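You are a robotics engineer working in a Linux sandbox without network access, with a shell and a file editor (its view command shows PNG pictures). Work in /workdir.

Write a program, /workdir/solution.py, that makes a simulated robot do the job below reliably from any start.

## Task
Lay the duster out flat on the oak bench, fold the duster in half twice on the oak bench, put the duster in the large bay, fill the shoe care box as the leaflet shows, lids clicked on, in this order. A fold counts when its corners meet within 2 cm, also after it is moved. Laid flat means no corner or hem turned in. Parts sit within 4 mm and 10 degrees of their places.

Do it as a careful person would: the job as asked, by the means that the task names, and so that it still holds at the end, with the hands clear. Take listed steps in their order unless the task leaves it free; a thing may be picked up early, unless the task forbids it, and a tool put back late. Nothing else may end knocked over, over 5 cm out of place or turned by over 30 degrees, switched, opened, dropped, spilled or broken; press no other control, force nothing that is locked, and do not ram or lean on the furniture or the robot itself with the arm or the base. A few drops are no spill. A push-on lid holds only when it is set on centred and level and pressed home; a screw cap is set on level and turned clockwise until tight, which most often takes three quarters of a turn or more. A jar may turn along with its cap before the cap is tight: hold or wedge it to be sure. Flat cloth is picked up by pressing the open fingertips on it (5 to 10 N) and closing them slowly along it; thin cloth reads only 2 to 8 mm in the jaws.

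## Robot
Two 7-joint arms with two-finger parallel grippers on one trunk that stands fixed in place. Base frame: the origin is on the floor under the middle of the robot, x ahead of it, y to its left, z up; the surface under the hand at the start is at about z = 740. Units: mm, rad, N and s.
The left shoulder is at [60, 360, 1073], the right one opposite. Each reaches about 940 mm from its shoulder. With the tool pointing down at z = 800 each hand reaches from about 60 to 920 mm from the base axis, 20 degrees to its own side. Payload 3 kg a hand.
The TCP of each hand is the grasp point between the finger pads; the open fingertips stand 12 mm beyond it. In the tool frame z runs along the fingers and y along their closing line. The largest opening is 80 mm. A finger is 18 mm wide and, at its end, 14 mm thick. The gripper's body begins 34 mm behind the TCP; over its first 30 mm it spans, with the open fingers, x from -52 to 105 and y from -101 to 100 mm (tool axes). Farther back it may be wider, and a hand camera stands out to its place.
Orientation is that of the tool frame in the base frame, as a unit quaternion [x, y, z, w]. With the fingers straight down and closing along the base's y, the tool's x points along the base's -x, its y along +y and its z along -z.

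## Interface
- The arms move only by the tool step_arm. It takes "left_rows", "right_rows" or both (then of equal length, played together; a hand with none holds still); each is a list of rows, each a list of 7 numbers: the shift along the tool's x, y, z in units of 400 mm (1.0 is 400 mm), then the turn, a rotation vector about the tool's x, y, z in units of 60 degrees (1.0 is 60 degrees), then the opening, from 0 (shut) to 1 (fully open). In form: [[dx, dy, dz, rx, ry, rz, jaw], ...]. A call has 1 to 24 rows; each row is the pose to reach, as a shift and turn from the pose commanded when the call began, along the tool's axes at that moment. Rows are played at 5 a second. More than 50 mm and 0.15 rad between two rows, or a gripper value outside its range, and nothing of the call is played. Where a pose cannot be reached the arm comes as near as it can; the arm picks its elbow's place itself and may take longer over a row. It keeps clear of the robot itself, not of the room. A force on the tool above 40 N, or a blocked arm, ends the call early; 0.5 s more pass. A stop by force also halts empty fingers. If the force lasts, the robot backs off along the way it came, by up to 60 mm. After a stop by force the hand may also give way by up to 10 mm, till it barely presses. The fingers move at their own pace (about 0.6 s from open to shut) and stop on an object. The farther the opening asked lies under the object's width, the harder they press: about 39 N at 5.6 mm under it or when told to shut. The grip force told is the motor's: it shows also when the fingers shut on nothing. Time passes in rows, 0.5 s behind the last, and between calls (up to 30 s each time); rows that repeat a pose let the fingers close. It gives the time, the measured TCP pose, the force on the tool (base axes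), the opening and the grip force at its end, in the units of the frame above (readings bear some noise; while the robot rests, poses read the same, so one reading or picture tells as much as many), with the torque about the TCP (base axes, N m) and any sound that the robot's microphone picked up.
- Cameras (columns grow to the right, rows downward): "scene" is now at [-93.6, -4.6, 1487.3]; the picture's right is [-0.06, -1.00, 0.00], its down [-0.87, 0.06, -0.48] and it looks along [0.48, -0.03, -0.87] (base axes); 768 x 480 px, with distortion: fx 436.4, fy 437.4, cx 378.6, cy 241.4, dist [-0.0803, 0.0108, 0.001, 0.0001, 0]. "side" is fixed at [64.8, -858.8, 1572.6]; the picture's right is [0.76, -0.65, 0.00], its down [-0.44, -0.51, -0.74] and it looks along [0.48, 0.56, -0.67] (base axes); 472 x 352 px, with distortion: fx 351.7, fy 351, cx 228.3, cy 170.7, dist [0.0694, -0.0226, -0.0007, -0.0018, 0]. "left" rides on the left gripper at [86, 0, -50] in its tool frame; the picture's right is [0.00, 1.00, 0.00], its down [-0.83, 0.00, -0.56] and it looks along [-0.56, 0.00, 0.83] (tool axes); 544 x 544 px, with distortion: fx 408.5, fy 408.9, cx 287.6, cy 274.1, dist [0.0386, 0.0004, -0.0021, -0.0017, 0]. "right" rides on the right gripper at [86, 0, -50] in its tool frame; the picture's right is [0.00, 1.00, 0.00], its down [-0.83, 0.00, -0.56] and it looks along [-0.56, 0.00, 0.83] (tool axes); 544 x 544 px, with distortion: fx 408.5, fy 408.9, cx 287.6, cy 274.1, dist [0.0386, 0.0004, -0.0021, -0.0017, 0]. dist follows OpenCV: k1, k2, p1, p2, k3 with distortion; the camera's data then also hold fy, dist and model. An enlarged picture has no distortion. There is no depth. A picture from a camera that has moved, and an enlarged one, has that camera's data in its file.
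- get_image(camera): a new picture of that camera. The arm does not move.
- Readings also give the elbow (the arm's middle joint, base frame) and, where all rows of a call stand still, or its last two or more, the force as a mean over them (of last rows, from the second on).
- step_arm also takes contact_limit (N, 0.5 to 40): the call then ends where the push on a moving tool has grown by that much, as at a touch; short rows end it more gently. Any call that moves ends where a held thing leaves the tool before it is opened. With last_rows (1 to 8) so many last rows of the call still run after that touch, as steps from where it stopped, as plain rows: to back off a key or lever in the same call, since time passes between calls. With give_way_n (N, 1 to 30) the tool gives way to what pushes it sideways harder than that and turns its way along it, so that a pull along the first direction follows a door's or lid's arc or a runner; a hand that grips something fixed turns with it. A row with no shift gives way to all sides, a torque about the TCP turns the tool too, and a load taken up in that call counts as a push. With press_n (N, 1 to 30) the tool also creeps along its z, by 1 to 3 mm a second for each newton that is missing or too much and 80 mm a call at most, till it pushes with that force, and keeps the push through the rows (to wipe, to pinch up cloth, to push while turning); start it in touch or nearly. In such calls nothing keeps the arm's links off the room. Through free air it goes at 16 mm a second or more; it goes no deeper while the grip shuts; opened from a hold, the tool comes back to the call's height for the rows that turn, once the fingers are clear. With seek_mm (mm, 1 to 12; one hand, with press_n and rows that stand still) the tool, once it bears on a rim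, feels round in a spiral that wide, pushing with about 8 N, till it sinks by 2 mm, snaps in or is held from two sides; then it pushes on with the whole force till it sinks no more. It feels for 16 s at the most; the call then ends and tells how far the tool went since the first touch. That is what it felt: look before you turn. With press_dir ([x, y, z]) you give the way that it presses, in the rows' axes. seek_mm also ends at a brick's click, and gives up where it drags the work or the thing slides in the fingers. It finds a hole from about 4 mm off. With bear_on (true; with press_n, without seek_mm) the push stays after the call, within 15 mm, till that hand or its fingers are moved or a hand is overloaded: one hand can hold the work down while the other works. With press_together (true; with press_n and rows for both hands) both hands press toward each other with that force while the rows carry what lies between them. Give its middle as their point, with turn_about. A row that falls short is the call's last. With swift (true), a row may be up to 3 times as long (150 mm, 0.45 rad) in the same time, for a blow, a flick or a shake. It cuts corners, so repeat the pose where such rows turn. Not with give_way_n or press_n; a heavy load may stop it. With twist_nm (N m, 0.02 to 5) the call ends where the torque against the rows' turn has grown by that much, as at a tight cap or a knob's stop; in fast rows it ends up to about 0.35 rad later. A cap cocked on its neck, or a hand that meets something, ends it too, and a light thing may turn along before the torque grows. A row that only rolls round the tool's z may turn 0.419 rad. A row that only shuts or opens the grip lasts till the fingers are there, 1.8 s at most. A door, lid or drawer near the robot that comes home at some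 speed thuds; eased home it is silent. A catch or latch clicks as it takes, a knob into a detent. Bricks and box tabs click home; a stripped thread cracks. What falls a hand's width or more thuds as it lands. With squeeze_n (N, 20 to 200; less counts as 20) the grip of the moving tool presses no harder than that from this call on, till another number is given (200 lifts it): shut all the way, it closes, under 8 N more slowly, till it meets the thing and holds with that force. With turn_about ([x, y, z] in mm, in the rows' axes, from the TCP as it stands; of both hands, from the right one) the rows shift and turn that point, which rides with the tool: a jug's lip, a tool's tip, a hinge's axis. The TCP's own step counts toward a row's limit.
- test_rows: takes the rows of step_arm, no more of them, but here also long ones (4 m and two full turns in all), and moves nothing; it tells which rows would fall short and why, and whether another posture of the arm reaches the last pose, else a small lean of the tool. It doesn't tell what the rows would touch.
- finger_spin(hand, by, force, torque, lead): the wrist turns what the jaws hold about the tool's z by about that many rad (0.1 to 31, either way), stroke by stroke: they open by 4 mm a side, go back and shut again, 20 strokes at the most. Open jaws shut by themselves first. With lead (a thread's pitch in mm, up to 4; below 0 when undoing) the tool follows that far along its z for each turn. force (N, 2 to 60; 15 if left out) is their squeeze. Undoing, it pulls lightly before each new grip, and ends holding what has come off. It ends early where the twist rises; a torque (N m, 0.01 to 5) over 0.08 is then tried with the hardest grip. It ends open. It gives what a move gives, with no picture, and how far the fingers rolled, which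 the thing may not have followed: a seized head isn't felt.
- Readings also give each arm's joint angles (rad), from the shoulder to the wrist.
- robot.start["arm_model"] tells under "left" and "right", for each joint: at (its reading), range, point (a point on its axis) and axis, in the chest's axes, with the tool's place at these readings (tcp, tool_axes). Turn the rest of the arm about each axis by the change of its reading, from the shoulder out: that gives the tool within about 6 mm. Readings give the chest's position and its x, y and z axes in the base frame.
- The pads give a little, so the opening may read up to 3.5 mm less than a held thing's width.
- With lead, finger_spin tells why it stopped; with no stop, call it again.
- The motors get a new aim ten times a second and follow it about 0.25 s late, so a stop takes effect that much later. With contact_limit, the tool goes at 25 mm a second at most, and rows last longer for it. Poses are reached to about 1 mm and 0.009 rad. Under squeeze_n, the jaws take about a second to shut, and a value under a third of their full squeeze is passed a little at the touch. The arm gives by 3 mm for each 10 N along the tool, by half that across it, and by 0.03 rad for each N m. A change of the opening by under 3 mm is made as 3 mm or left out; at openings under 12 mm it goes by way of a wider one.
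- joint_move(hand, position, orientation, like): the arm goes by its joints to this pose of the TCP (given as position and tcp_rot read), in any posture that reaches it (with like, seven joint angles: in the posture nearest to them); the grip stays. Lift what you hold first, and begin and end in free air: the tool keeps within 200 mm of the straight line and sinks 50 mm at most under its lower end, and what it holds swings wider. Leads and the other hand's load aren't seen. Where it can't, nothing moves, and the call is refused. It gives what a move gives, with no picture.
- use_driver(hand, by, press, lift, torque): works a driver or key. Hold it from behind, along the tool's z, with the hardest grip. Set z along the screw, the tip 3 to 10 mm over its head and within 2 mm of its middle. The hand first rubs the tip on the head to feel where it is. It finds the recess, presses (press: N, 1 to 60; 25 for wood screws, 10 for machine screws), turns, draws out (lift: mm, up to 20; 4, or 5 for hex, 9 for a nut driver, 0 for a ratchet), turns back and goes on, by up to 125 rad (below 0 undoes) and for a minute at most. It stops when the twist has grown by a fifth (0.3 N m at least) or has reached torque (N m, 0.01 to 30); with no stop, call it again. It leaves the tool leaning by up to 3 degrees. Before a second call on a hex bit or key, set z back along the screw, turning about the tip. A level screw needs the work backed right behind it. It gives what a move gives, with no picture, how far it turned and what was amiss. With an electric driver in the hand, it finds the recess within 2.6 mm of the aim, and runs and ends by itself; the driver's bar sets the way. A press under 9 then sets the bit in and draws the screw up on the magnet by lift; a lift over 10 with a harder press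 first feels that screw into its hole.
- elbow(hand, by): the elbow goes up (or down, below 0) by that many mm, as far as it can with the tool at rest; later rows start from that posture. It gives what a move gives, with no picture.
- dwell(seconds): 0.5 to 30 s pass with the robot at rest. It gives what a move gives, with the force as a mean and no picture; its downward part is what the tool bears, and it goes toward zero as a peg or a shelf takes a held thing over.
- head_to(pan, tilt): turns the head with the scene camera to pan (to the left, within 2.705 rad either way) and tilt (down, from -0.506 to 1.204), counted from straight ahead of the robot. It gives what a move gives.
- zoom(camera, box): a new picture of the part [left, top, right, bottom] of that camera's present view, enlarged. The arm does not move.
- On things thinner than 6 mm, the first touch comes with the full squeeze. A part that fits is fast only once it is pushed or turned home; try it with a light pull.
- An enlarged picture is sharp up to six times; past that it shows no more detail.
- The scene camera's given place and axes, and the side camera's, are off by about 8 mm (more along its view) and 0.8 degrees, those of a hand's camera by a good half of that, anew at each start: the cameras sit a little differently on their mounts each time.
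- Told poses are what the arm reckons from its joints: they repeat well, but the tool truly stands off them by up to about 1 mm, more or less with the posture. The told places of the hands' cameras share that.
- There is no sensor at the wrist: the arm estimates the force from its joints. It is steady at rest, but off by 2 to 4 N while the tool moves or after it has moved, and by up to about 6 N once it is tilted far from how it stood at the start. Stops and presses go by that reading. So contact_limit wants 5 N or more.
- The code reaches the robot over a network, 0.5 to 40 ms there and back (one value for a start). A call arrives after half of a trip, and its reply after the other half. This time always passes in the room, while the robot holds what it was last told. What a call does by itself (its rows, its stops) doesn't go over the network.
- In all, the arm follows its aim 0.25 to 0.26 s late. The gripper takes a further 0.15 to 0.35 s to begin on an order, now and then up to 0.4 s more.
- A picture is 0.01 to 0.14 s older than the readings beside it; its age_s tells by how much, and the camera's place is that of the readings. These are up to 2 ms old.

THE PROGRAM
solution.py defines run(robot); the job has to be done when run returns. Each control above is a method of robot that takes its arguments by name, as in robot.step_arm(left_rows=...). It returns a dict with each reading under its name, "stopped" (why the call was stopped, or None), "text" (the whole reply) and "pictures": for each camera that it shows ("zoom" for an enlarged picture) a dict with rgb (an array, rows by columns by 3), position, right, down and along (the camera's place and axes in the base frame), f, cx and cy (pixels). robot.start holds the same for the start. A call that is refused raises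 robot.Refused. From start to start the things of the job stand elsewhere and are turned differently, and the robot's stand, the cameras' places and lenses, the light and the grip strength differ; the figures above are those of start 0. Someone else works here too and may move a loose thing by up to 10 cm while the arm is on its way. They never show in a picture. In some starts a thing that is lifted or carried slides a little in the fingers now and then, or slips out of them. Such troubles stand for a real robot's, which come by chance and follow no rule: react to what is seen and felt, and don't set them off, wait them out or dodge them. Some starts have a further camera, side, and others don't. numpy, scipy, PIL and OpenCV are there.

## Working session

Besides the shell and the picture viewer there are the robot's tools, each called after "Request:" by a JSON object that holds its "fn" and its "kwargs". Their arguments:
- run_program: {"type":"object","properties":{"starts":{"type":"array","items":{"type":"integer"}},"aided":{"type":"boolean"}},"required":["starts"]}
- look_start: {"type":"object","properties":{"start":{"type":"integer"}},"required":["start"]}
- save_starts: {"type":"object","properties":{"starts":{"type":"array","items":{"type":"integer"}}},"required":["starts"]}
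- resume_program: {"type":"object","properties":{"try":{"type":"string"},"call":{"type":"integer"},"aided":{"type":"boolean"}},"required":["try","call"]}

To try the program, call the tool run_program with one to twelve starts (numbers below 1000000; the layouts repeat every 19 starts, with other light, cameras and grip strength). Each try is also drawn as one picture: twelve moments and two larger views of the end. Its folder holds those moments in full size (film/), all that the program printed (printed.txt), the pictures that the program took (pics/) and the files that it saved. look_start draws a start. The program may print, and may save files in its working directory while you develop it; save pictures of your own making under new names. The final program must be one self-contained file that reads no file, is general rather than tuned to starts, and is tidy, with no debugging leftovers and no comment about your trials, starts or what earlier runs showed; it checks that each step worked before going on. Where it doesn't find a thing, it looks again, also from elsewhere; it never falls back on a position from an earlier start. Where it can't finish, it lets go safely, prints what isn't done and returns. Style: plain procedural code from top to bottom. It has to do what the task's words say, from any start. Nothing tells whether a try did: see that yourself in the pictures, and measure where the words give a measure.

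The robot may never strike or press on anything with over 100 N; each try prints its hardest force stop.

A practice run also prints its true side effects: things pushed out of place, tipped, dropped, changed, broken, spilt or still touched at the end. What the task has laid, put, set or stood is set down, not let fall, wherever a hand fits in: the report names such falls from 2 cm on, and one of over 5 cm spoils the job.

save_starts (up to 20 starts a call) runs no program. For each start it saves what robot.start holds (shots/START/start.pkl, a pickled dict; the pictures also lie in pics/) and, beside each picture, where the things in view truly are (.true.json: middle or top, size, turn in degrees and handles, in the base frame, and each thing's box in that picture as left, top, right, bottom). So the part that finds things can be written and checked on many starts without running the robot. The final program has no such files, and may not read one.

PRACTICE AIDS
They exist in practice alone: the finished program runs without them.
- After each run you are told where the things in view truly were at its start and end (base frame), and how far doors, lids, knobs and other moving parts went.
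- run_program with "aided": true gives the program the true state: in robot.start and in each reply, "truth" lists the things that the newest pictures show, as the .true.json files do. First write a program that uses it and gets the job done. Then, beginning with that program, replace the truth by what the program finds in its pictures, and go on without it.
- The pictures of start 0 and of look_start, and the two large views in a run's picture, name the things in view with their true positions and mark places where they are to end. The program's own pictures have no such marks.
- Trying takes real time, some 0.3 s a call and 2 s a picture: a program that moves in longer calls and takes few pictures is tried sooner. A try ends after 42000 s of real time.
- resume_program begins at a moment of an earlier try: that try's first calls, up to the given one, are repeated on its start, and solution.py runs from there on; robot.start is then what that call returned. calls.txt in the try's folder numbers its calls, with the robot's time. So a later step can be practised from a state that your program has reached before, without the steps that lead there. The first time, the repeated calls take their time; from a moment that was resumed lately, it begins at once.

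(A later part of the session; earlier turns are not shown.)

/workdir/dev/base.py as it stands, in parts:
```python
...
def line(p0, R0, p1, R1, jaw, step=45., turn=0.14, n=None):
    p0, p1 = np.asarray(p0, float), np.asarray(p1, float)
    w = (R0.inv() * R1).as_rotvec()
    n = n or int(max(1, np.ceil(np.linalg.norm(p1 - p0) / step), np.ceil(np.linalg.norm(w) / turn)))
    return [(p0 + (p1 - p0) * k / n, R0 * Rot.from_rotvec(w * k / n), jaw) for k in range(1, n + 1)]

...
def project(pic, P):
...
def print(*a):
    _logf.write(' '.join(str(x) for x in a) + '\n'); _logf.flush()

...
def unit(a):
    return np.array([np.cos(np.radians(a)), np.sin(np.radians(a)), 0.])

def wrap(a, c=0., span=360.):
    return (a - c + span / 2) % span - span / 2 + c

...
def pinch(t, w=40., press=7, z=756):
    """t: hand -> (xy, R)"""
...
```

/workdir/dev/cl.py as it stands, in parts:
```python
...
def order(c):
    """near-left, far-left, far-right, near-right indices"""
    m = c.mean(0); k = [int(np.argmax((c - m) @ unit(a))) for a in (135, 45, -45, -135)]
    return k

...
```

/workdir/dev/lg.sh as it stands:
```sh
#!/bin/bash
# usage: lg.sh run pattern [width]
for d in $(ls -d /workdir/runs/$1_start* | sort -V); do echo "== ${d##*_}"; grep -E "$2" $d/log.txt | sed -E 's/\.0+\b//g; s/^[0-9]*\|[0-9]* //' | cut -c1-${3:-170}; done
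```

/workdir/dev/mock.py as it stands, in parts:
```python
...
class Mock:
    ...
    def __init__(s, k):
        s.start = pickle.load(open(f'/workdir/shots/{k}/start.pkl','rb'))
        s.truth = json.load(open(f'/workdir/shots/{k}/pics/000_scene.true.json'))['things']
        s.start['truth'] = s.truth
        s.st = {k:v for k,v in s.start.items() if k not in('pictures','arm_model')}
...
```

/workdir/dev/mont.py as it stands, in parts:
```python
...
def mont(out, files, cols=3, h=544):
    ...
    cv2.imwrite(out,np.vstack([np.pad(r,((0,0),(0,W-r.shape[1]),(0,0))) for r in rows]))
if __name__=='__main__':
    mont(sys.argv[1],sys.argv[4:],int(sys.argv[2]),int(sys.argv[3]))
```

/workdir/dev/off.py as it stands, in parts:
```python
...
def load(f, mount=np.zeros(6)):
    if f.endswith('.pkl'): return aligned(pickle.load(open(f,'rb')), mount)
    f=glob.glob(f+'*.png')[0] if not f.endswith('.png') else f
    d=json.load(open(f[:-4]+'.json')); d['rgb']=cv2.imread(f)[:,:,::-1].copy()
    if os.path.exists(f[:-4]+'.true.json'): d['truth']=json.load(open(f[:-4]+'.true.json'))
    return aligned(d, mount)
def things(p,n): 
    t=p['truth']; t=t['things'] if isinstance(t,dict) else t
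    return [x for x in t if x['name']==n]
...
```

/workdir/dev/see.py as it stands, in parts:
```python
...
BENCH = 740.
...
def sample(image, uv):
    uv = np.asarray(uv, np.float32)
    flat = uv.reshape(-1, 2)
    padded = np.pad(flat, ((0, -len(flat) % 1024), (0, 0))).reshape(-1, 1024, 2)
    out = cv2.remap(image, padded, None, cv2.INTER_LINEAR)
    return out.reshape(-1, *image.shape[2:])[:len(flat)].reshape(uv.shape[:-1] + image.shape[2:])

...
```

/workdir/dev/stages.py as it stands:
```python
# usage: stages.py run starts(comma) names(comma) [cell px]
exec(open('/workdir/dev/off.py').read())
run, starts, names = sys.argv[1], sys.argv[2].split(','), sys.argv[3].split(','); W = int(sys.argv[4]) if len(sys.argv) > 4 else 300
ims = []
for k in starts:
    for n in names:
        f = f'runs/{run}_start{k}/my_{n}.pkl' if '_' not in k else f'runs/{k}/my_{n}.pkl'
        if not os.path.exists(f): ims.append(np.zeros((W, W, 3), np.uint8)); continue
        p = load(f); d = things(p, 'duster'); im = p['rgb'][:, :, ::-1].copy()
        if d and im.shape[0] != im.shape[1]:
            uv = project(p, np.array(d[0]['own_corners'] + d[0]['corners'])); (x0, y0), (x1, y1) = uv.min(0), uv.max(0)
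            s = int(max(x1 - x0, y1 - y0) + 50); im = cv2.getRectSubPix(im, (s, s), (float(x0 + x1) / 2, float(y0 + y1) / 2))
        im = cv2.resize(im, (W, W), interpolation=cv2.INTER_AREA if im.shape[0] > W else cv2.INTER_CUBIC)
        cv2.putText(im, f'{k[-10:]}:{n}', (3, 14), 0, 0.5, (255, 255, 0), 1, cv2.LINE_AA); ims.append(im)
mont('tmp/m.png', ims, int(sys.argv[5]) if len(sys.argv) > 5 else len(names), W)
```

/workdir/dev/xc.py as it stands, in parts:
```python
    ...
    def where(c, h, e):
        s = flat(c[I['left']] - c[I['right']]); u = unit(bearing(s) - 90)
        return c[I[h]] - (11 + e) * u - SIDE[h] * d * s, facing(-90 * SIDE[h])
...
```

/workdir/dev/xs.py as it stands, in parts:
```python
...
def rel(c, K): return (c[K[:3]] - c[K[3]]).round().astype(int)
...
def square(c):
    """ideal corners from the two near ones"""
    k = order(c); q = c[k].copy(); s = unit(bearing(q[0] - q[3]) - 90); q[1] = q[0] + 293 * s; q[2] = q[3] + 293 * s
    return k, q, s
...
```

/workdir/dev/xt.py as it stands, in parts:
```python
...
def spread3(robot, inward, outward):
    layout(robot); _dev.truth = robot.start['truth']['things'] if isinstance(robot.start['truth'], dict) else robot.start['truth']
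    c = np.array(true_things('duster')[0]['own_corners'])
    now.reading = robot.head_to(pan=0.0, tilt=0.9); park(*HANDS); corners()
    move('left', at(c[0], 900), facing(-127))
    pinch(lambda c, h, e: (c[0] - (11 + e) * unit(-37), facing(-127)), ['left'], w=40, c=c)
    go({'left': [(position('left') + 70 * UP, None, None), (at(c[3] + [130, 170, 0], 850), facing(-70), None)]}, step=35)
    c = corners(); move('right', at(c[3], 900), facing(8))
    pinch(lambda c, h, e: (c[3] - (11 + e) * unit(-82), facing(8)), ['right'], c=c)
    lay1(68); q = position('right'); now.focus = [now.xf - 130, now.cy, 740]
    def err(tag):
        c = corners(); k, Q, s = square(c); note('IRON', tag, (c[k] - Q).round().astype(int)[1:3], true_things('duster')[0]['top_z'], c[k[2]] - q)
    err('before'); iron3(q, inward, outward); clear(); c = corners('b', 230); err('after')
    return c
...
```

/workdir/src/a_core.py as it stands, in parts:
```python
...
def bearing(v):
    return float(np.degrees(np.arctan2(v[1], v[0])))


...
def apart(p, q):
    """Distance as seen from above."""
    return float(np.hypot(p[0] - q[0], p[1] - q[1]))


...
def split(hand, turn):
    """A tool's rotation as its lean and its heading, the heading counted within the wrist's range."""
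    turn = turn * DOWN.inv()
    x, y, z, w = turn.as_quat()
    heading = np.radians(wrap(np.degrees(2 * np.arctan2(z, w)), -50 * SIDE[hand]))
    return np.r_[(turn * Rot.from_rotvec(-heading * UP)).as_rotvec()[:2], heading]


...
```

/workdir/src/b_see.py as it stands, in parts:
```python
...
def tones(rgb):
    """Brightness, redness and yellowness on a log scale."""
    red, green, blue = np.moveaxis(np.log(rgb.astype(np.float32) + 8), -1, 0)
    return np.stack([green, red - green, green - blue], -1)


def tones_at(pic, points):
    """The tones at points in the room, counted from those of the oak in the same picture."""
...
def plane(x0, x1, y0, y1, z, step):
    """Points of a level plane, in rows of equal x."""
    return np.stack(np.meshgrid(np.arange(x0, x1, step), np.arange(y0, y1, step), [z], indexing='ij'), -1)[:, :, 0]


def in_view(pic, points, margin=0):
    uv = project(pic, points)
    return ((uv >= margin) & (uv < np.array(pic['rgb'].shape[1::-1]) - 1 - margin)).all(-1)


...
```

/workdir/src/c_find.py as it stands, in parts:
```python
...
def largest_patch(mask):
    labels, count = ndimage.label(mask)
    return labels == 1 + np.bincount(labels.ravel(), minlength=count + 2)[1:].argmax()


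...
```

View /workdir/tmp/m.png

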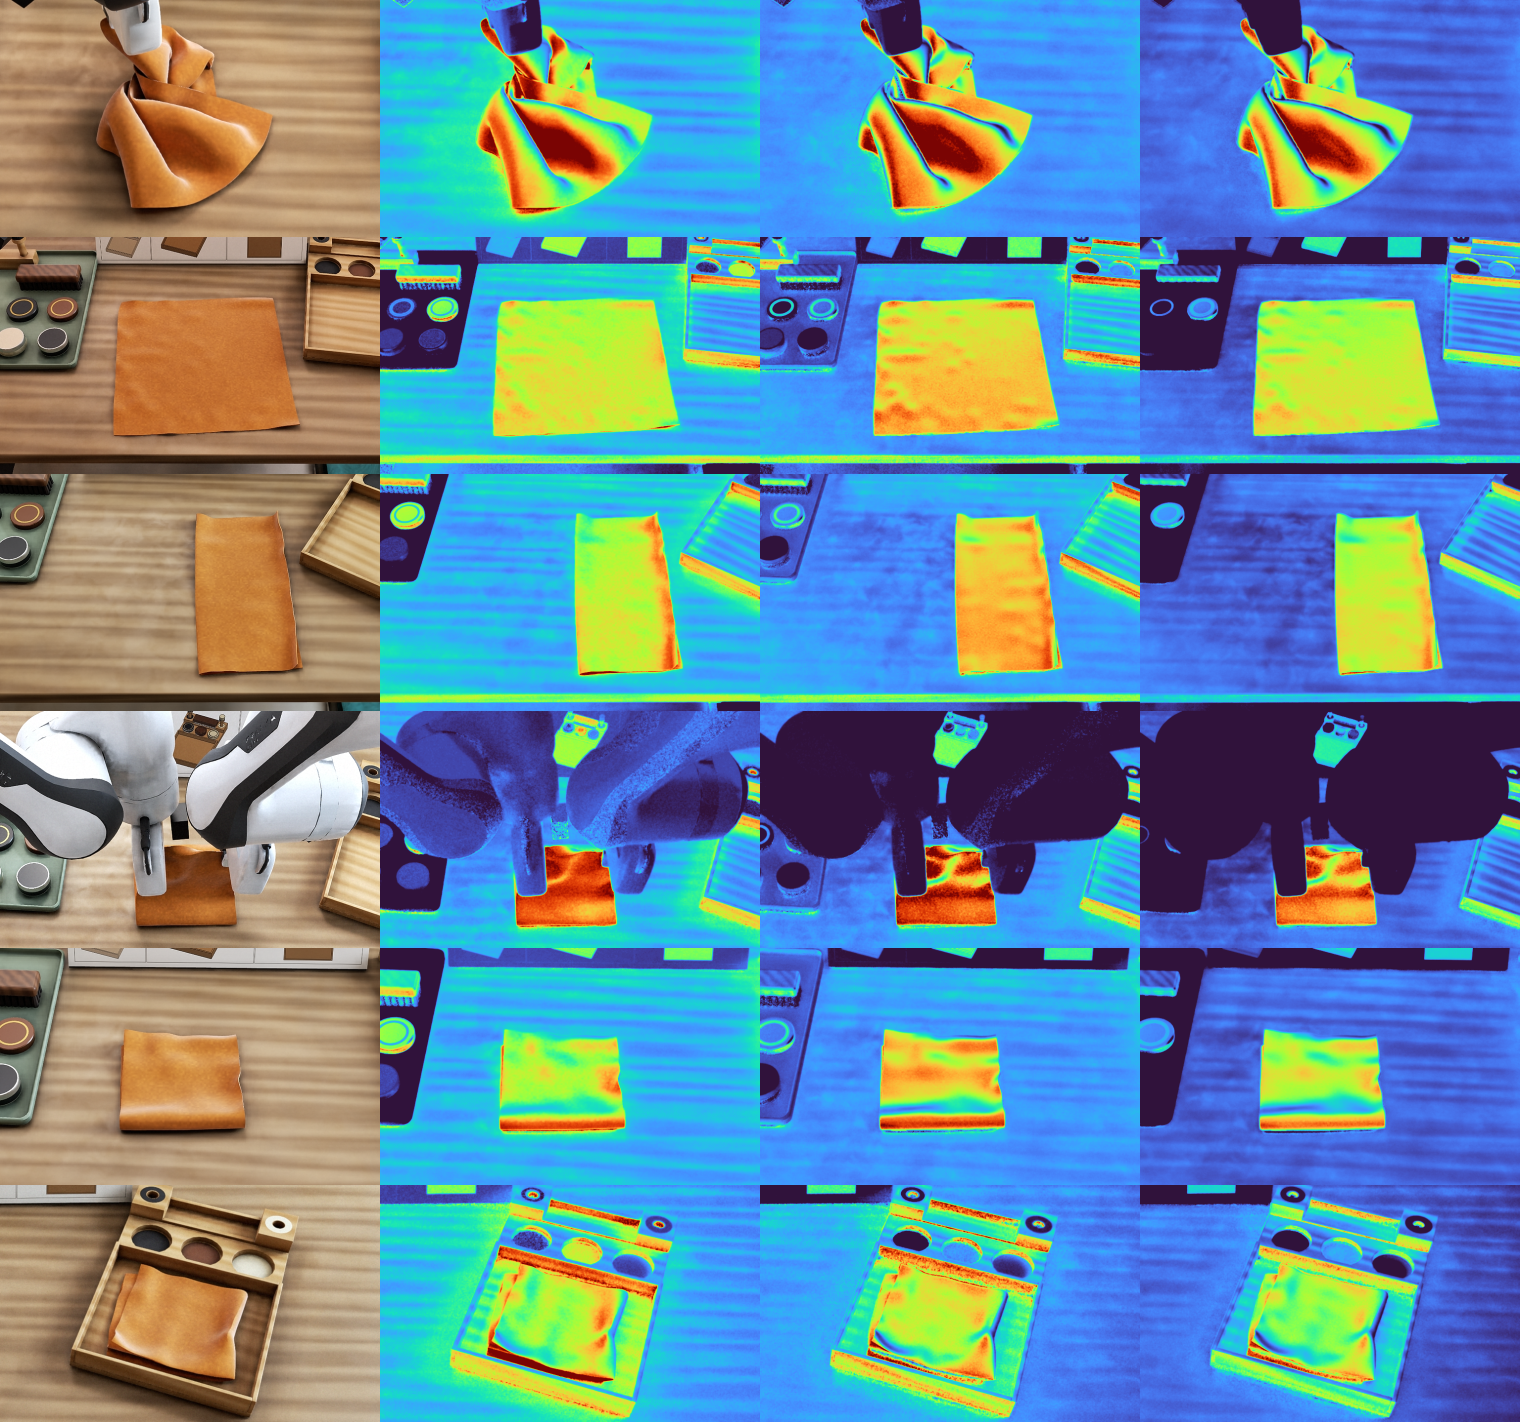

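View /workdir/tmp/m2.png

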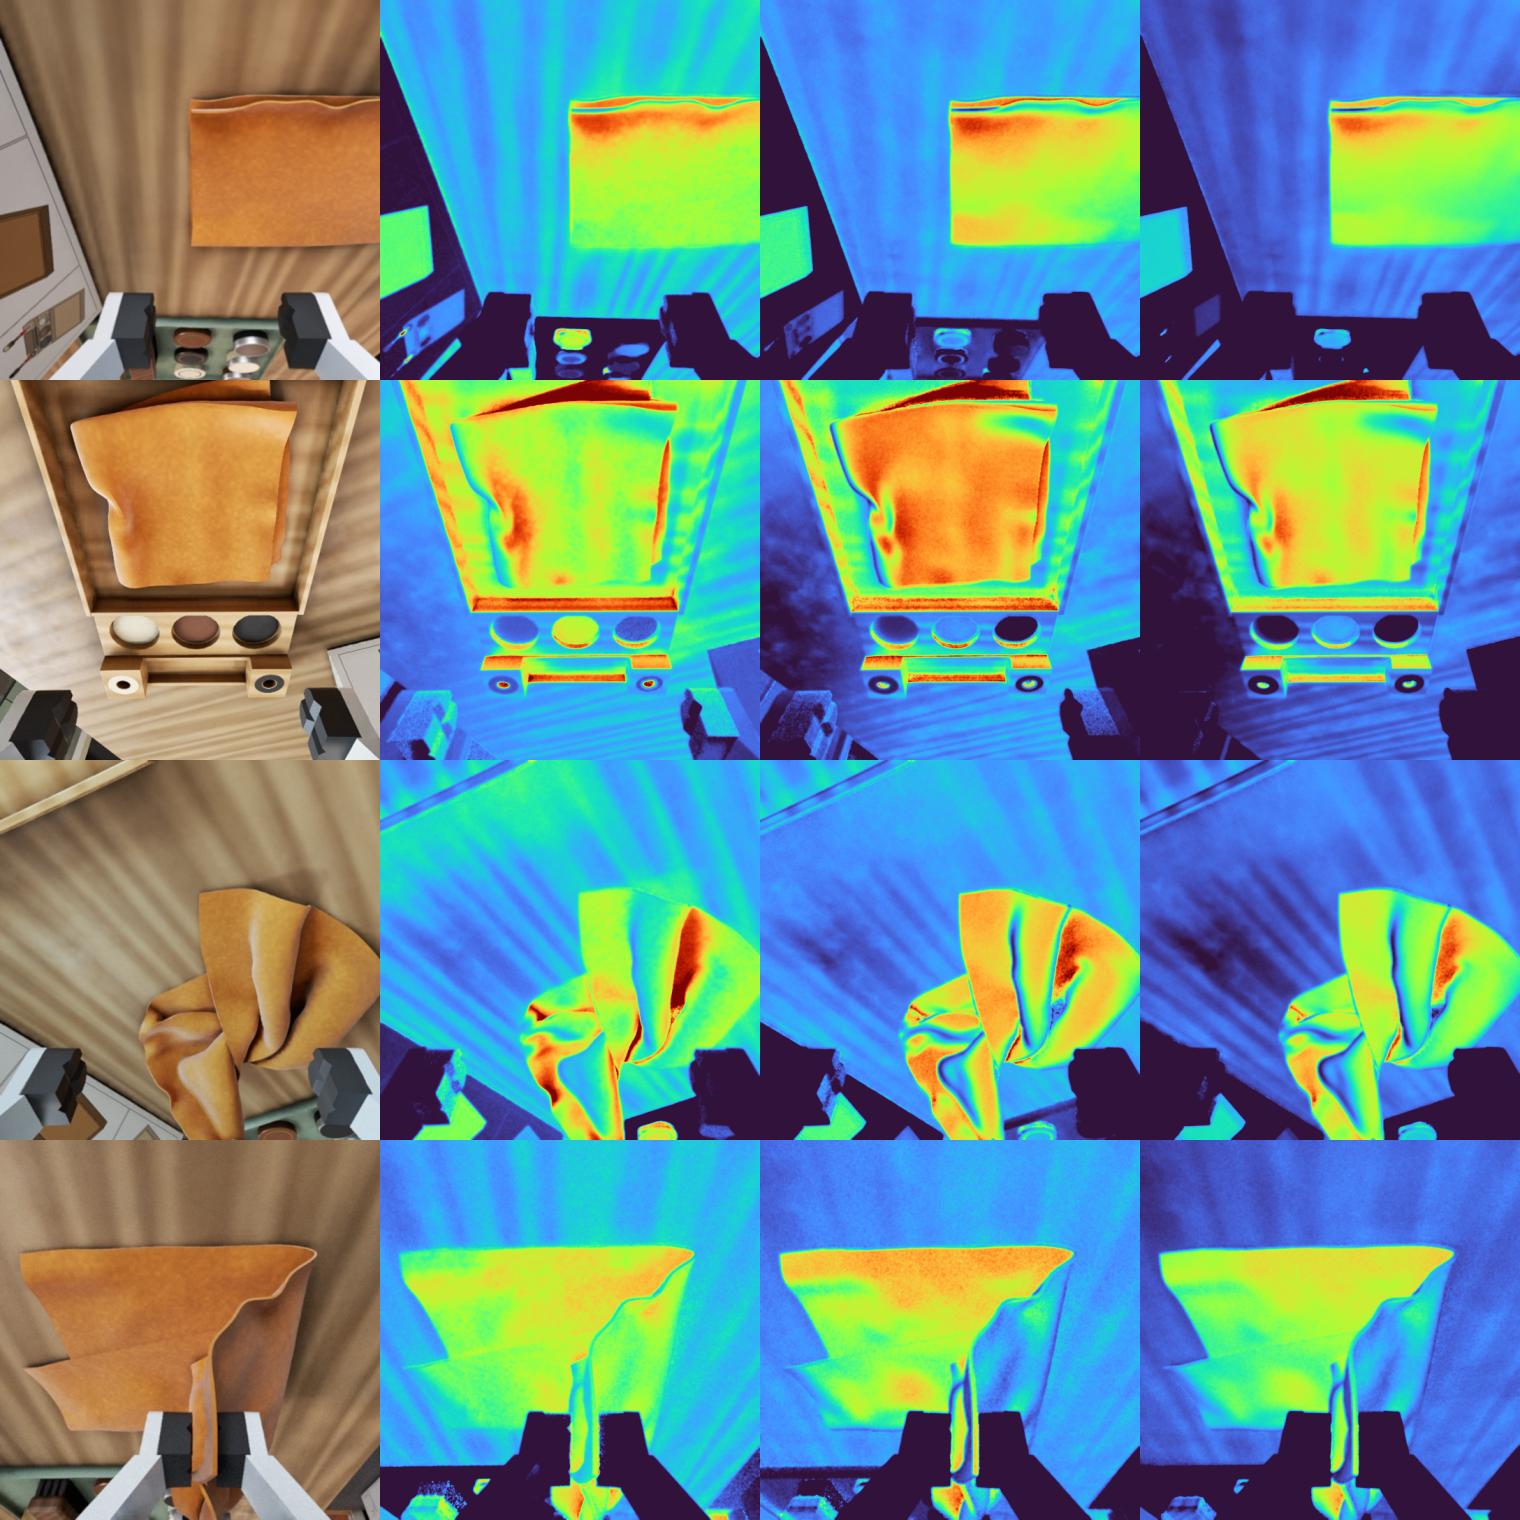

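```bash
cd /workdir && cat > tmp/t2.py <<'E'
exec(open('/workdir/dev/off.py').read())
X=[];Y=[];rng=np.random.default_rng(0)
fs=glob.glob('runs/03[3-7]_*/my_b.pkl')+glob.glob('runs/03[357]_*/my_f.pkl')+glob.glob('runs/03[357]_*/my_fr.pkl')+glob.glob('runs/03[457]_*/my_s.pkl')+glob.glob('runs/03[457]_*/my_m.pkl')+glob.glob('runs/03[457]_*/my_m1.pkl')+glob.glob('runs/03[6]_*/my_b[12].pkl')
for f in fs:
    p=load(f); d=things(p,'duster')
    if not d: continue
    tones_at(p,np.zeros((1,3))); t=tones(cv2.GaussianBlur(p['rgb'],(0,0),0.8))-p['oak']
    q=np.array(d[0]['corners']); q[:,2]=743+8*('my_m' in f); c=q.mean(0)
    def poly(k):
        m=np.zeros(t.shape[:2],np.uint8); P=np.vstack([np.linspace(a,b,10) for a,b in zip(c+(q-c)*k,np.roll(c+(q-c)*k,1,0))]); cv2.fillPoly(m,[np.int32(project(p,P))],1); return m>0
    ins=poly(0.7)&(t[...,1]+t[...,2]>-0.1); out=poly(2.2)&~poly(1.25)&(t[...,1]+t[...,2]>-0.1)
    for m,y in ((ins,1),(out,0)):
        v=t[m]
        if len(v): v=v[rng.integers(len(v),size=800 if y else 2000)]; X.append(v); Y+= [y]*len(v)
X=np.vstack(X);Y=np.array(Y)
from scipy.optimize import minimize
for name,F in (('lin',X),('quad',np.c_[X,X[:,0]**2])):
    F=np.c_[F,np.ones(len(F))]
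    r=minimize(lambda w: np.logaddexp(0,-(2*Y-1)*(F@w)).mean(),np.zeros(F.shape[1])); w=r.x
    print(name,w/w[1],'miss',((F@w<0)&(Y==1)).sum()/Y.sum(),'false',((F@w>0)&(Y==0)).sum()/(1-Y).sum(), np.percentile((F@w/w[1])[Y==1],[1,10,50]), np.percentile((F@w/w[1])[Y==0],[50,90,99]))
im=np.zeros((600,1200,3),np.uint8)
for k,(a,b) in enumerate(((0,1),(0,2))):
  for y,ch in ((0,1),(1,2)):
    H=np.histogram2d(X[Y==y,b],X[Y==y,a],600,[[-.3,1.2],[-2,1]])[0][::-1]; im[:,600*k:600*k+600,ch]=np.clip(80*np.log1p(H),0,255)
cv2.imwrite('tmp/m.png',im)
E
python3 tmp/t2.py
```

```text
lin [ 0.37  1.   -0.04 -0.1 ] miss 0.018121387283236996 false 0.00953757225433526 [-0.01  0.04  0.09] [-0.11 -0.07 -0.01]
quad [ 0.42  1.   -0.02  0.04 -0.11] miss 0.01630057803468208 false 0.009991329479768786 [-0.01  0.04  0.08] [-0.12 -0.07 -0.  ]
```

View /workdir/tmp/m.png

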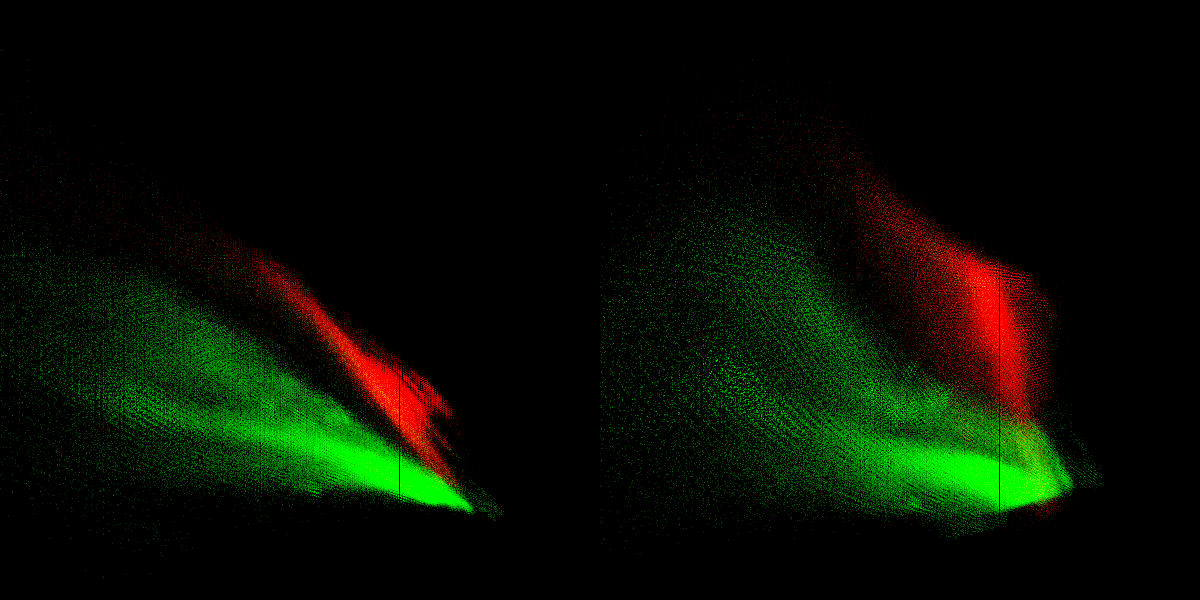

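```bash
cd /workdir && sed -n 1,60p runs/037_start3/log.txt | grep -vE "^ |Traceback" | cut -c1-200 | tail -22; dev/lg.sh 037 "CLOTH (b|d|f) |joints" 150 | head -70
```

```text
9|13 CLOTH a [[633,33,848],[572,-77,741],[464,-21,741],[531,-144,741]] 0.36 848.0
9|13 MOVED [29.0,-8.0,-5.0]
13|18 pinch0 right [530.8,-125.9,753.8] F [0.50,-1.1,7.2] open 2.5 31.5
15|25 span 255 262.8 [1.8,2.5] [[-0.50,-2.1,-0.60],[-0.70,3.0,0.40]]
17|31 laid left [654.7,120.6,763.3] F [-2.0,0.90,1.4] open 1.8 31.0
17|31 laid right [655.4,-136.1,762.5] F [0.80,-1.6,0.60] open 2.5 31.4
24|40 CLOTH b [[679,135,741],[389,128,741],[393,-164,748],[684,-150,741]] 0.99 748.0
25|40 CLOTH None [[679,135,741],[389,128,741],[393,-164,748],[684,-150,741]] 0.99 748.0
25|40 IRON after [[-3,3,0],[-2,10,-7]] 748.0 0.99 [29.1,-14.4]
26|43 square [[-3,3,0],[-2,10,-7]]
29|54 pinch0 left [403.6,116.6,753.6] F [-3.9,3.7,20.5] open 2.5 30.6
29|54 pinch0 right [669.4,120.4,753.9] F [0.30,-1.0,7.0] open 2.5 7.2
30|54 CLOTH d [[677,121,741],[391,117,741],[393,-146,748],[683,-132,741]] 0.93 755.0
31|58 folded [2.5,2.5]
33|64   TEXT left hand out of reach, approached as far as the arm can: row 2 (row 2: the arm would meet the other arm; short by 36.0 mm and 0.0 rad)
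34|64 CLOTH f [[681,-124,751],[397,-110,745],[391,-143,745],[681,-169,741]] 0.47 758.0
34|64 ERR1 [0.00,45.0,10.0] [6.0,33.0,0.00]
35|65   TEXT left hand out of reach, approached as far as the arm can: row 1 (row 1: the arm would meet the other arm; short by 22.0 mm and 0.122 rad)
38|67   TEXT left hand out of reach, approached as far as the arm can: row 1 (row 1: the arm would meet the other arm; short by 14.0 mm and 0.07 rad)
Refused: row 1 steps farther than a row can; nothing moved

38|67 END real 504.8
== start0
CLOTH b [[582,154,742],[290,158,741],[283,-135,749],[576,-131,741]] 0.98 749
CLOTH d [[581,140,744],[291,148,741],[279,-115,749],[571,-117,741]] 0.94 755
CLOTH f [[575,-120,757],[282,-118,756],[277,-124,744],[571,-124,741]] 0.53 758
joints left [-2.2,0.47,2.2,2.7,-0.54,0.82,0.41]
joints2 left [-0.16,-0.29,0.18,2.7,0.08,0.72,-0.04]
== start2
CLOTH b [[672,187,741],[380,168,741],[396,-125,748],[684,-99,741]] 0.99 748
CLOTH d [[671,173,744],[381,158,742],[393,-108,748],[682,-85,741]] 0.94 755
CLOTH f [[687,-88,756],[394,-110,756],[393,-119,744],[682,-88,741]] 0.51 757
joints left [-1,0.01,1,2.4,-0,0.76,-0.04]
joints2 left [-1,0.01,1,2.4,-0.01,0.76,-0.04]
== start3
CLOTH b [[679,135,741],[389,128,741],[393,-164,748],[684,-150,741]] 0.99 748
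CLOTH d [[677,121,741],[391,117,741],[393,-146,748],[683,-132,741]] 0.93 755
CLOTH f [[681,-124,751],[397,-110,745],[391,-143,745],[681,-169,741]] 0.47 758
== start6
CLOTH b [[575,186,745],[284,178,741],[287,-117,748],[580,-101,741]] 0.99 748
CLOTH d [[573,170,741],[284,168,742],[282,-98,748],[575,-89,741]] 0.95 755
CLOTH f [[574,-91,759],[282,-100,756],[281,-109,744],[575,-90,741]] 0.51 759
joints left [-0.99,-0.50,0.99,2.7,0.56,0.83,-0.46]
joints2 left [-0.26,-0.30,0.22,2.7,0.10,0.73,-0.12]
== start9
CLOTH b [[626,180,742],[335,172,741],[341,-121,749],[629,-105,741]] 0.99 750
CLOTH d [[625,167,743],[335,162,741],[335,-102,749],[626,-91,741]] 0.93 755
CLOTH f [[627,-94,757],[332,-106,757],[334,-114,744],[626,-93,741]] 0.51 758
joints left [-2,0.34,1.9,2.5,-0.45,0.80,0.28]
joints2 left [-0.10,-0.13,0.05,2.5,0.01,0.74,-0.07]
== start12
CLOTH b [[570,35,745],[279,24,741],[286,-270,748],[578,-249,741]] 0.99 748
CLOTH d [[569,21,743],[281,13,741],[283,-252,748],[576,-236,741]] 0.94 754
CLOTH f [[575,-239,757],[285,-254,755],[282,-260,744],[576,-238,741]] 0.51 757
joints left [-1.8,0.42,2.1,2.6,-0.51,0.80,0.70]
joints2 left [0.15,-0.22,0.17,2.6,0.06,0.72,0.28]
== start13
CLOTH b [[624,122,742],[333,118,741],[333,-175,749],[626,-163,741]] 0.99 749
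CLOTH d [[624,108,744],[333,107,741],[330,-157,749],[623,-148,741]] 0.94 755
CLOTH f [[623,-155,757],[330,-159,756],[329,-162,744],[623,-150,741]] 0.50 757
joints left [-1.8,0.38,1.9,2.5,-0.49,0.81,0.45]
joints2 left [0.02,-0.14,0.07,2.5,0.02,0.73,0.08]
== start15
CLOTH b [[733,191,741],[442,185,741],[444,-108,747],[739,-92,741]] 0.99 748
CLOTH d [[732,176,741],[443,175,742],[439,-90,747],[733,-81,741]] 0.94 755
joints left [-0.78,0.18,0.74,2.2,-0.17,0.81,0.07]
joints2 left [0.03,0.14,-0.08,2.2,0.01,0.81,-0.06]
CLOTH f [[734,-79,758],[441,-86,758],[439,-96,744],[735,-80,741]] 0.50 758
joints left [-1.2,0.33,1.1,2.2,-0.40,0.85,0.23]
joints2 left [0.01,0.14,-0.06,2.2,0.01,0.80,-0.06]
```

```bash
cd /workdir && for d in runs/02[67]_* runs/033_* runs/035_* runs/037_*; do python3 - $d <<'E'
import sys,re
L=open(sys.argv[1]+'/log.txt').read().split('\n')
i=[k for k,l in enumerate(L) if 'folded' in l]
if i:
    P=[re.sub(r'.*pinch(\d) (\w)\w+ \[.*?\] F \[.*?,.*?,(.*?)\] open (\S+).*',r'\1\2 F\3 o\4',l) for l in L[max(0,i[0]-6):i[0]] if 'pinch' in l]
    e=[l for l in L if 'ERR1' in l]
    print(sys.argv[1][5:],P,L[i[0]].split('folded')[1],e[0].split('ERR1')[1] if e else '')
E
done; python3 dev/stages.py 037 3 d,f 600; ls runs/037_start3/film | tr '\n' ' '
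```

```text
026_start0 ['0l F6.5 o2.3', '0r F5.8 o2.3']  [2.3,2.3]  [-10.0,-1.0,21.0] [0.00,15.0,13.0]
026_start1 ['0l F6.5 o2.4', '0r F6.7 o2.4']  [2.4,2.2]  [-6.0,2.0,22.0] [3.0,13.0,16.0]
026_start11 ['0l F6.8 o2.4', '0r F7.2 o2.4']  [2.4,2.4]  [-10.0,7.0,24.0] [-1.0,14.0,13.0]
026_start15 ['0l F7.2 o2.5', '0r F6.7 o2.5']  [2.5,2.3]  [-3.0,0.00,19.0] [3.0,22.0,12.0]
026_start2 ['0l F8.2 o2.2', '0r F7.1 o2.2']  [2.2,2.2]  [-5.0,-2.0,18.0] [0.00,15.0,12.0]
026_start3 ['0l F7.0 o2.5', '0r F7.7 o2.5']  [2.5,2.4]  [-8.0,0.00,19.0] [3.0,19.0,12.0]
026_start6 ['0l F6.7 o2.9', '0r F6.2 o2.4']  [2.9,2.4]  [-8.0,-2.0,0.00] [8.0,9.0,12.0]
026_start9 ['0l F7.6 o2.5', '0r F6.5 o2.5']  [2.5,2.5]  [-9.0,-4.0,21.0] [-1.0,14.0,14.0]
033_start0 ['0l F6.1 o2.3', '0r F6.2 o2.3']  [2.3,2.3]  [-3.0,-3.0,16.0] [0.00,9.0,10.0]
033_start13 ['0l F7.7 o2.2', '0r F8.0 o2.2']  [2.2,2.2]  [2.0,2.0,17.0] [4.0,5.0,12.0]
033_start3 ['0l F6.2 o2.5', '0r F5.5 o2.4']  [2.5,2.4]  [1.0,1.0,20.0] [5.0,6.0,11.0]
033_start9 ['0l F7.3 o2.2', '0r F7.0 o2.5']  [2.2,2.5]  [-4.0,-4.0,17.0] [-1.0,8.0,12.0]
035_start0 ['0l F6.4 o2.3', '0r F6.1 o2.3']  [2.3,2.3]  [1.0,3.0,17.0] [2.0,8.0,11.0]
035_start12 ['0l F8.8 o2.4', '0r F6.7 o2.4']  [2.4,2.4]  [3.0,7.0,22.0] [2.0,7.0,12.0]
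035_start13 ['0l F3.4 o2.2', '0r F8.0 o2.2']  [2.2,2.2]  [1.0,1.0,18.0] [3.0,6.0,11.0]
035_start15 ['0l F6.8 o3.1', '0r F7.1 o2.3']  [2.7,2.3]  [-9.0,-21.0,15.0] [4.0,-2.0,13.0]
035_start2 ['0l F7.0 o2.9', '0r F7.3 o2.2']  [2.9,2.2]  [13.0,-9.0,21.0] [2.0,6.0,12.0]
035_start3 ['0l F2.6 o2.5', '0r F6.2 o2.5']  [2.5,2.5]  [3.0,47.0,8.0] [7.0,-8.0,14.0]
035_start6 ['0l F6.9 o2.9', '0r F8.9 o2.4']  [2.8,2.4]  [6.0,13.0,19.0] [6.0,7.0,11.0]
035_start9 ['0l F6.6 o2.8', '0r F8.6 o2.5']  [2.8,2.5]  [3.0,-1.0,27.0] [1.0,6.0,13.0]
037_start0 ['0l F6.6 o2.3', '0r F6.6 o2.3']  [2.3,2.3]  [4.0,4.0,16.0] [5.0,6.0,12.0]
037_start12 ['0l F11.5 o2.4', '0r F7.1 o2.7']  [2.4,2.7]  [-1.0,-1.0,16.0] [3.0,6.0,11.0]
037_start13 ['0l F8.3 o2.2', '0r F6.2 o2.8']  [2.2,2.8]  [0.00,-5.0,16.0] [1.0,3.0,12.0]
037_start15 ['0l F7.3 o3.1', '0r F6.9 o2.5']  [2.9,2.5]  [-1.0,1.0,17.0] [2.0,10.0,14.0]
037_start2 ['0l F6.6 o2.2', '0r F7.0 o2.2']  [2.2,2.2]  [5.0,0.00,15.0] [1.0,9.0,12.0]
037_start3 ['0l F20.5 o2.5', '0r F7.0 o2.5']  [2.5,2.5]  [0.00,45.0,10.0] [6.0,33.0,0.00]
037_start6 ['0l F8.2 o3.0', '0r F6.7 o2.5']  [2.9,2.4]  [-1.0,-1.0,18.0] [1.0,9.0,12.0]
037_start9 ['0l F7.5 o2.8', '0r F7.2 o2.5']  [2.8,2.5]  [1.0,-1.0,16.0] [-2.0,8.0,13.0]
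00_0s.png 01_3s.png 02_3s.png 03_15s.png 04_23s.png 05_31s.png 06_36s.png 07_40s.png 08_46s.png 09_62s.png 10_67s.png 11_67s.png 
```

View /workdir/runs/037_start3/film.png

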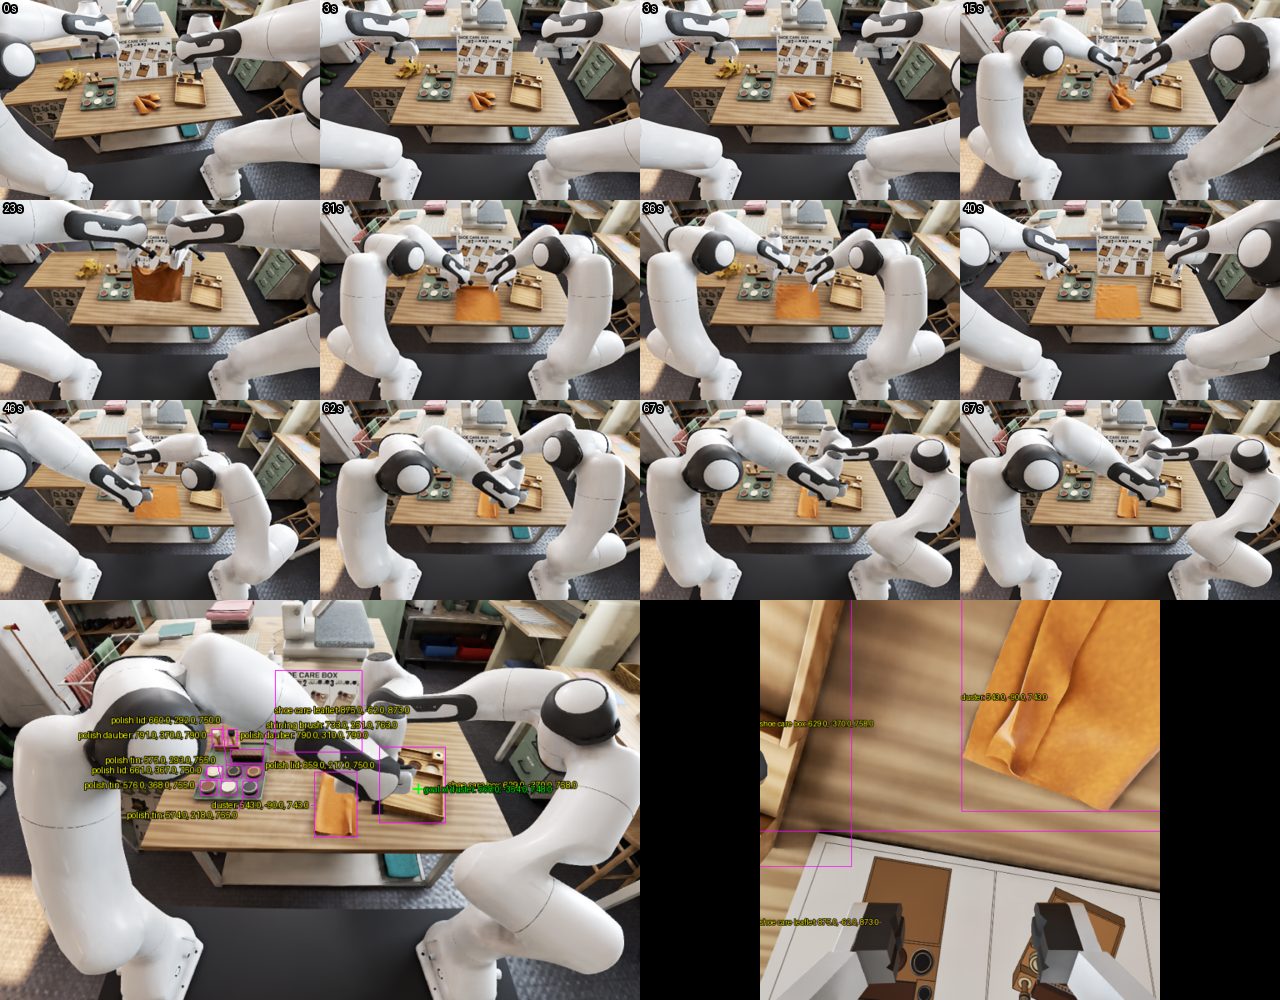

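```bash
cd /workdir
cat > src/d_outline.py <<'E'


# ---------------------------------------------------------------- seeing the duster

def orange(pic, points):
    """How much each point has the duster's colour; oak is as saturated only where it is much darker."""
    return np.where(in_view(pic, points), tones_at(pic, points) @ [0.5, 1.0, 0.3] - 0.22, -1)


def outline(pic, centre, reach, z=2.0):
    """The duster's outline as it shows on a level plane: a point for each mm, anticlockwise."""
    points = plane(centre[0] - reach, centre[0] + reach, centre[1] - reach, centre[1] + reach, BENCH + z, 1)
    score = ndimage.gaussian_filter(orange(pic, points), 0.8)
    disc = cv2.getStructuringElement(cv2.MORPH_ELLIPSE, (7, 7))
    mask = ndimage.binary_fill_holes(ndimage.binary_closing(score > 0, disc))
    core = largest_patch(ndimage.binary_opening(mask, disc, 2))
    mask &= ndimage.binary_dilation(core, disc, 4)
    if core.sum() < 2500:
        return None
    rim = max(cv2.findContours(mask.astype(np.uint8), cv2.RETR_EXTERNAL, cv2.CHAIN_APPROX_NONE)[0], key=len)[:, 0]
    rim = ndimage.gaussian_filter1d(points[rim[:, 1], rim[:, 0]], 1.0, axis=0, mode='wrap')
    along = np.r_[0, np.cumsum(np.linalg.norm(np.diff(rim, axis=0), axis=1))]
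    return np.stack([np.interp(np.arange(along[-1]), along, v) for v in rim.T], 1)


def line_through(points):
    """A point and the direction of the straight line that most of the points follow, in their order."""
    dx, dy, x, y = cv2.fitLine(points[:, :2].astype(np.float32), cv2.DIST_L1, 0, 0.01, 0.001)[:, 0]
    way = np.array([dx, dy, 0.0])
    return np.array([x, y, points[0, 2]]), way * np.sign(way @ (points[-1] - points[0]))


def crossing(a, b):
    (p, u), (q, v) = a, b
    return p + u * np.cross(q - p, v)[2] / np.cross(u, v)[2]


def tips(rim):
    """The outline's corners: place, the bearings of the two hems that leave it, and how far it is from square."""
    ahead, behind = np.roll(rim, -14, 0) - rim, rim - np.roll(rim, 14, 0)
    bend = np.degrees(np.arctan2(np.cross(behind, ahead)[:, 2], (behind * ahead).sum(1)))
    found = []
    for i in np.flatnonzero((bend > 50) & (bend == ndimage.maximum_filter1d(bend, 25, mode='wrap'))):
        sides = [np.take(rim, i + way * np.arange(4, 30), 0, mode='wrap') for way in (1, -1)]
        lines = [line_through(side) for side in sides]
        angle = wrap(bearing(lines[1][1]) - bearing(lines[0][1]), 180)
        if 25 < angle < 140:
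            crooked = sum(np.abs(np.cross(side - p, way)[:, 2]).mean() for side, (p, way) in zip(sides, lines))
            found.append(SimpleNamespace(at=crossing(*lines), hems=[bearing(way) for _, way in lines], angle=angle,
                                         flaw=abs(angle - 90) / 15 + 2 * crooked + apart(crossing(*lines), rim[i]) / 2))
    return found
E
cat > tmp/t3.py <<'E'
exec(open('/workdir/dev/off.py').read())
def show(p, c, R=150, k=1.5, z=2):
    P=plane(c[0]-R,c[0]+R,c[1]-R,c[1]+R,BENCH+z,1/k); im=sample(p['rgb'],project(p,P))[::-1,::-1,::-1].copy()
    f=lambda q:(int((c[1]+R-q[1])*k),int((c[0]+R-q[0])*k))
    rim=outline(p,c,R,z)
    if rim is not None:
        for q in rim[::2]: cv2.circle(im,f(q),0,(255,0,0),-1)
        for t in tips(rim):
            for h,col in zip(t.hems,((0,255,0),(0,0,255))): cv2.line(im,f(t.at),f(t.at+25*unit(h)),col,1)
            cv2.putText(im,'%d %.1f'%(t.angle,t.flaw),f(t.at),0,0.45,(255,255,255),1,cv2.LINE_AA)
    d=things(p,'duster')
    if d:
        for q in d[0]['own_corners']: cv2.circle(im,f(q),3,(255,255,0),-1)
    return im
if __name__=='__main__':
    ims=[]
    for k in (0,5,11,15):
        p=load(f'shots/{k}/pics/000_scene'); ims.append(show(p,things(p,'duster')[0]['centre'],150,1.3))
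    for f in sorted(glob.glob('runs/037_*/my_a.pkl'))+sorted(glob.glob('runs/037_*/my_a2.pkl'))[:4]:
        p=load(f); ims.append(show(p,things(p,'duster')[0]['centre'],150,1.3))
    mont('tmp/m.png',ims,4,390)
E
python3 tmp/t3.py; ls runs/019_*/ | head -40 | tr '\n' ' '
```

```text
runs/019_start1/: calls.txt film.png log.txt my_box.pkl my_box.png my_brush.pkl my_brush.png my_call0.pkl my_call0.png my_call1.pkl my_call1.png my_call2.pkl my_call2.png my_calr0.pkl my_calr0.png my_calr1.pkl my_calr1.png my_calr2.pkl my_calr2.png my_cloth.pkl my_cloth.png my_dauber.pkl my_dauber.png my_lid.pkl my_lid.png my_scene.pkl my_scene.png my_tin.pkl my_tin.png my_zbox.pkl my_zbox.png my_zcloth.pkl my_zcloth.png my_ztray.pkl my_ztray.png printed.txt solution.py  runs/019_start11/: 
```

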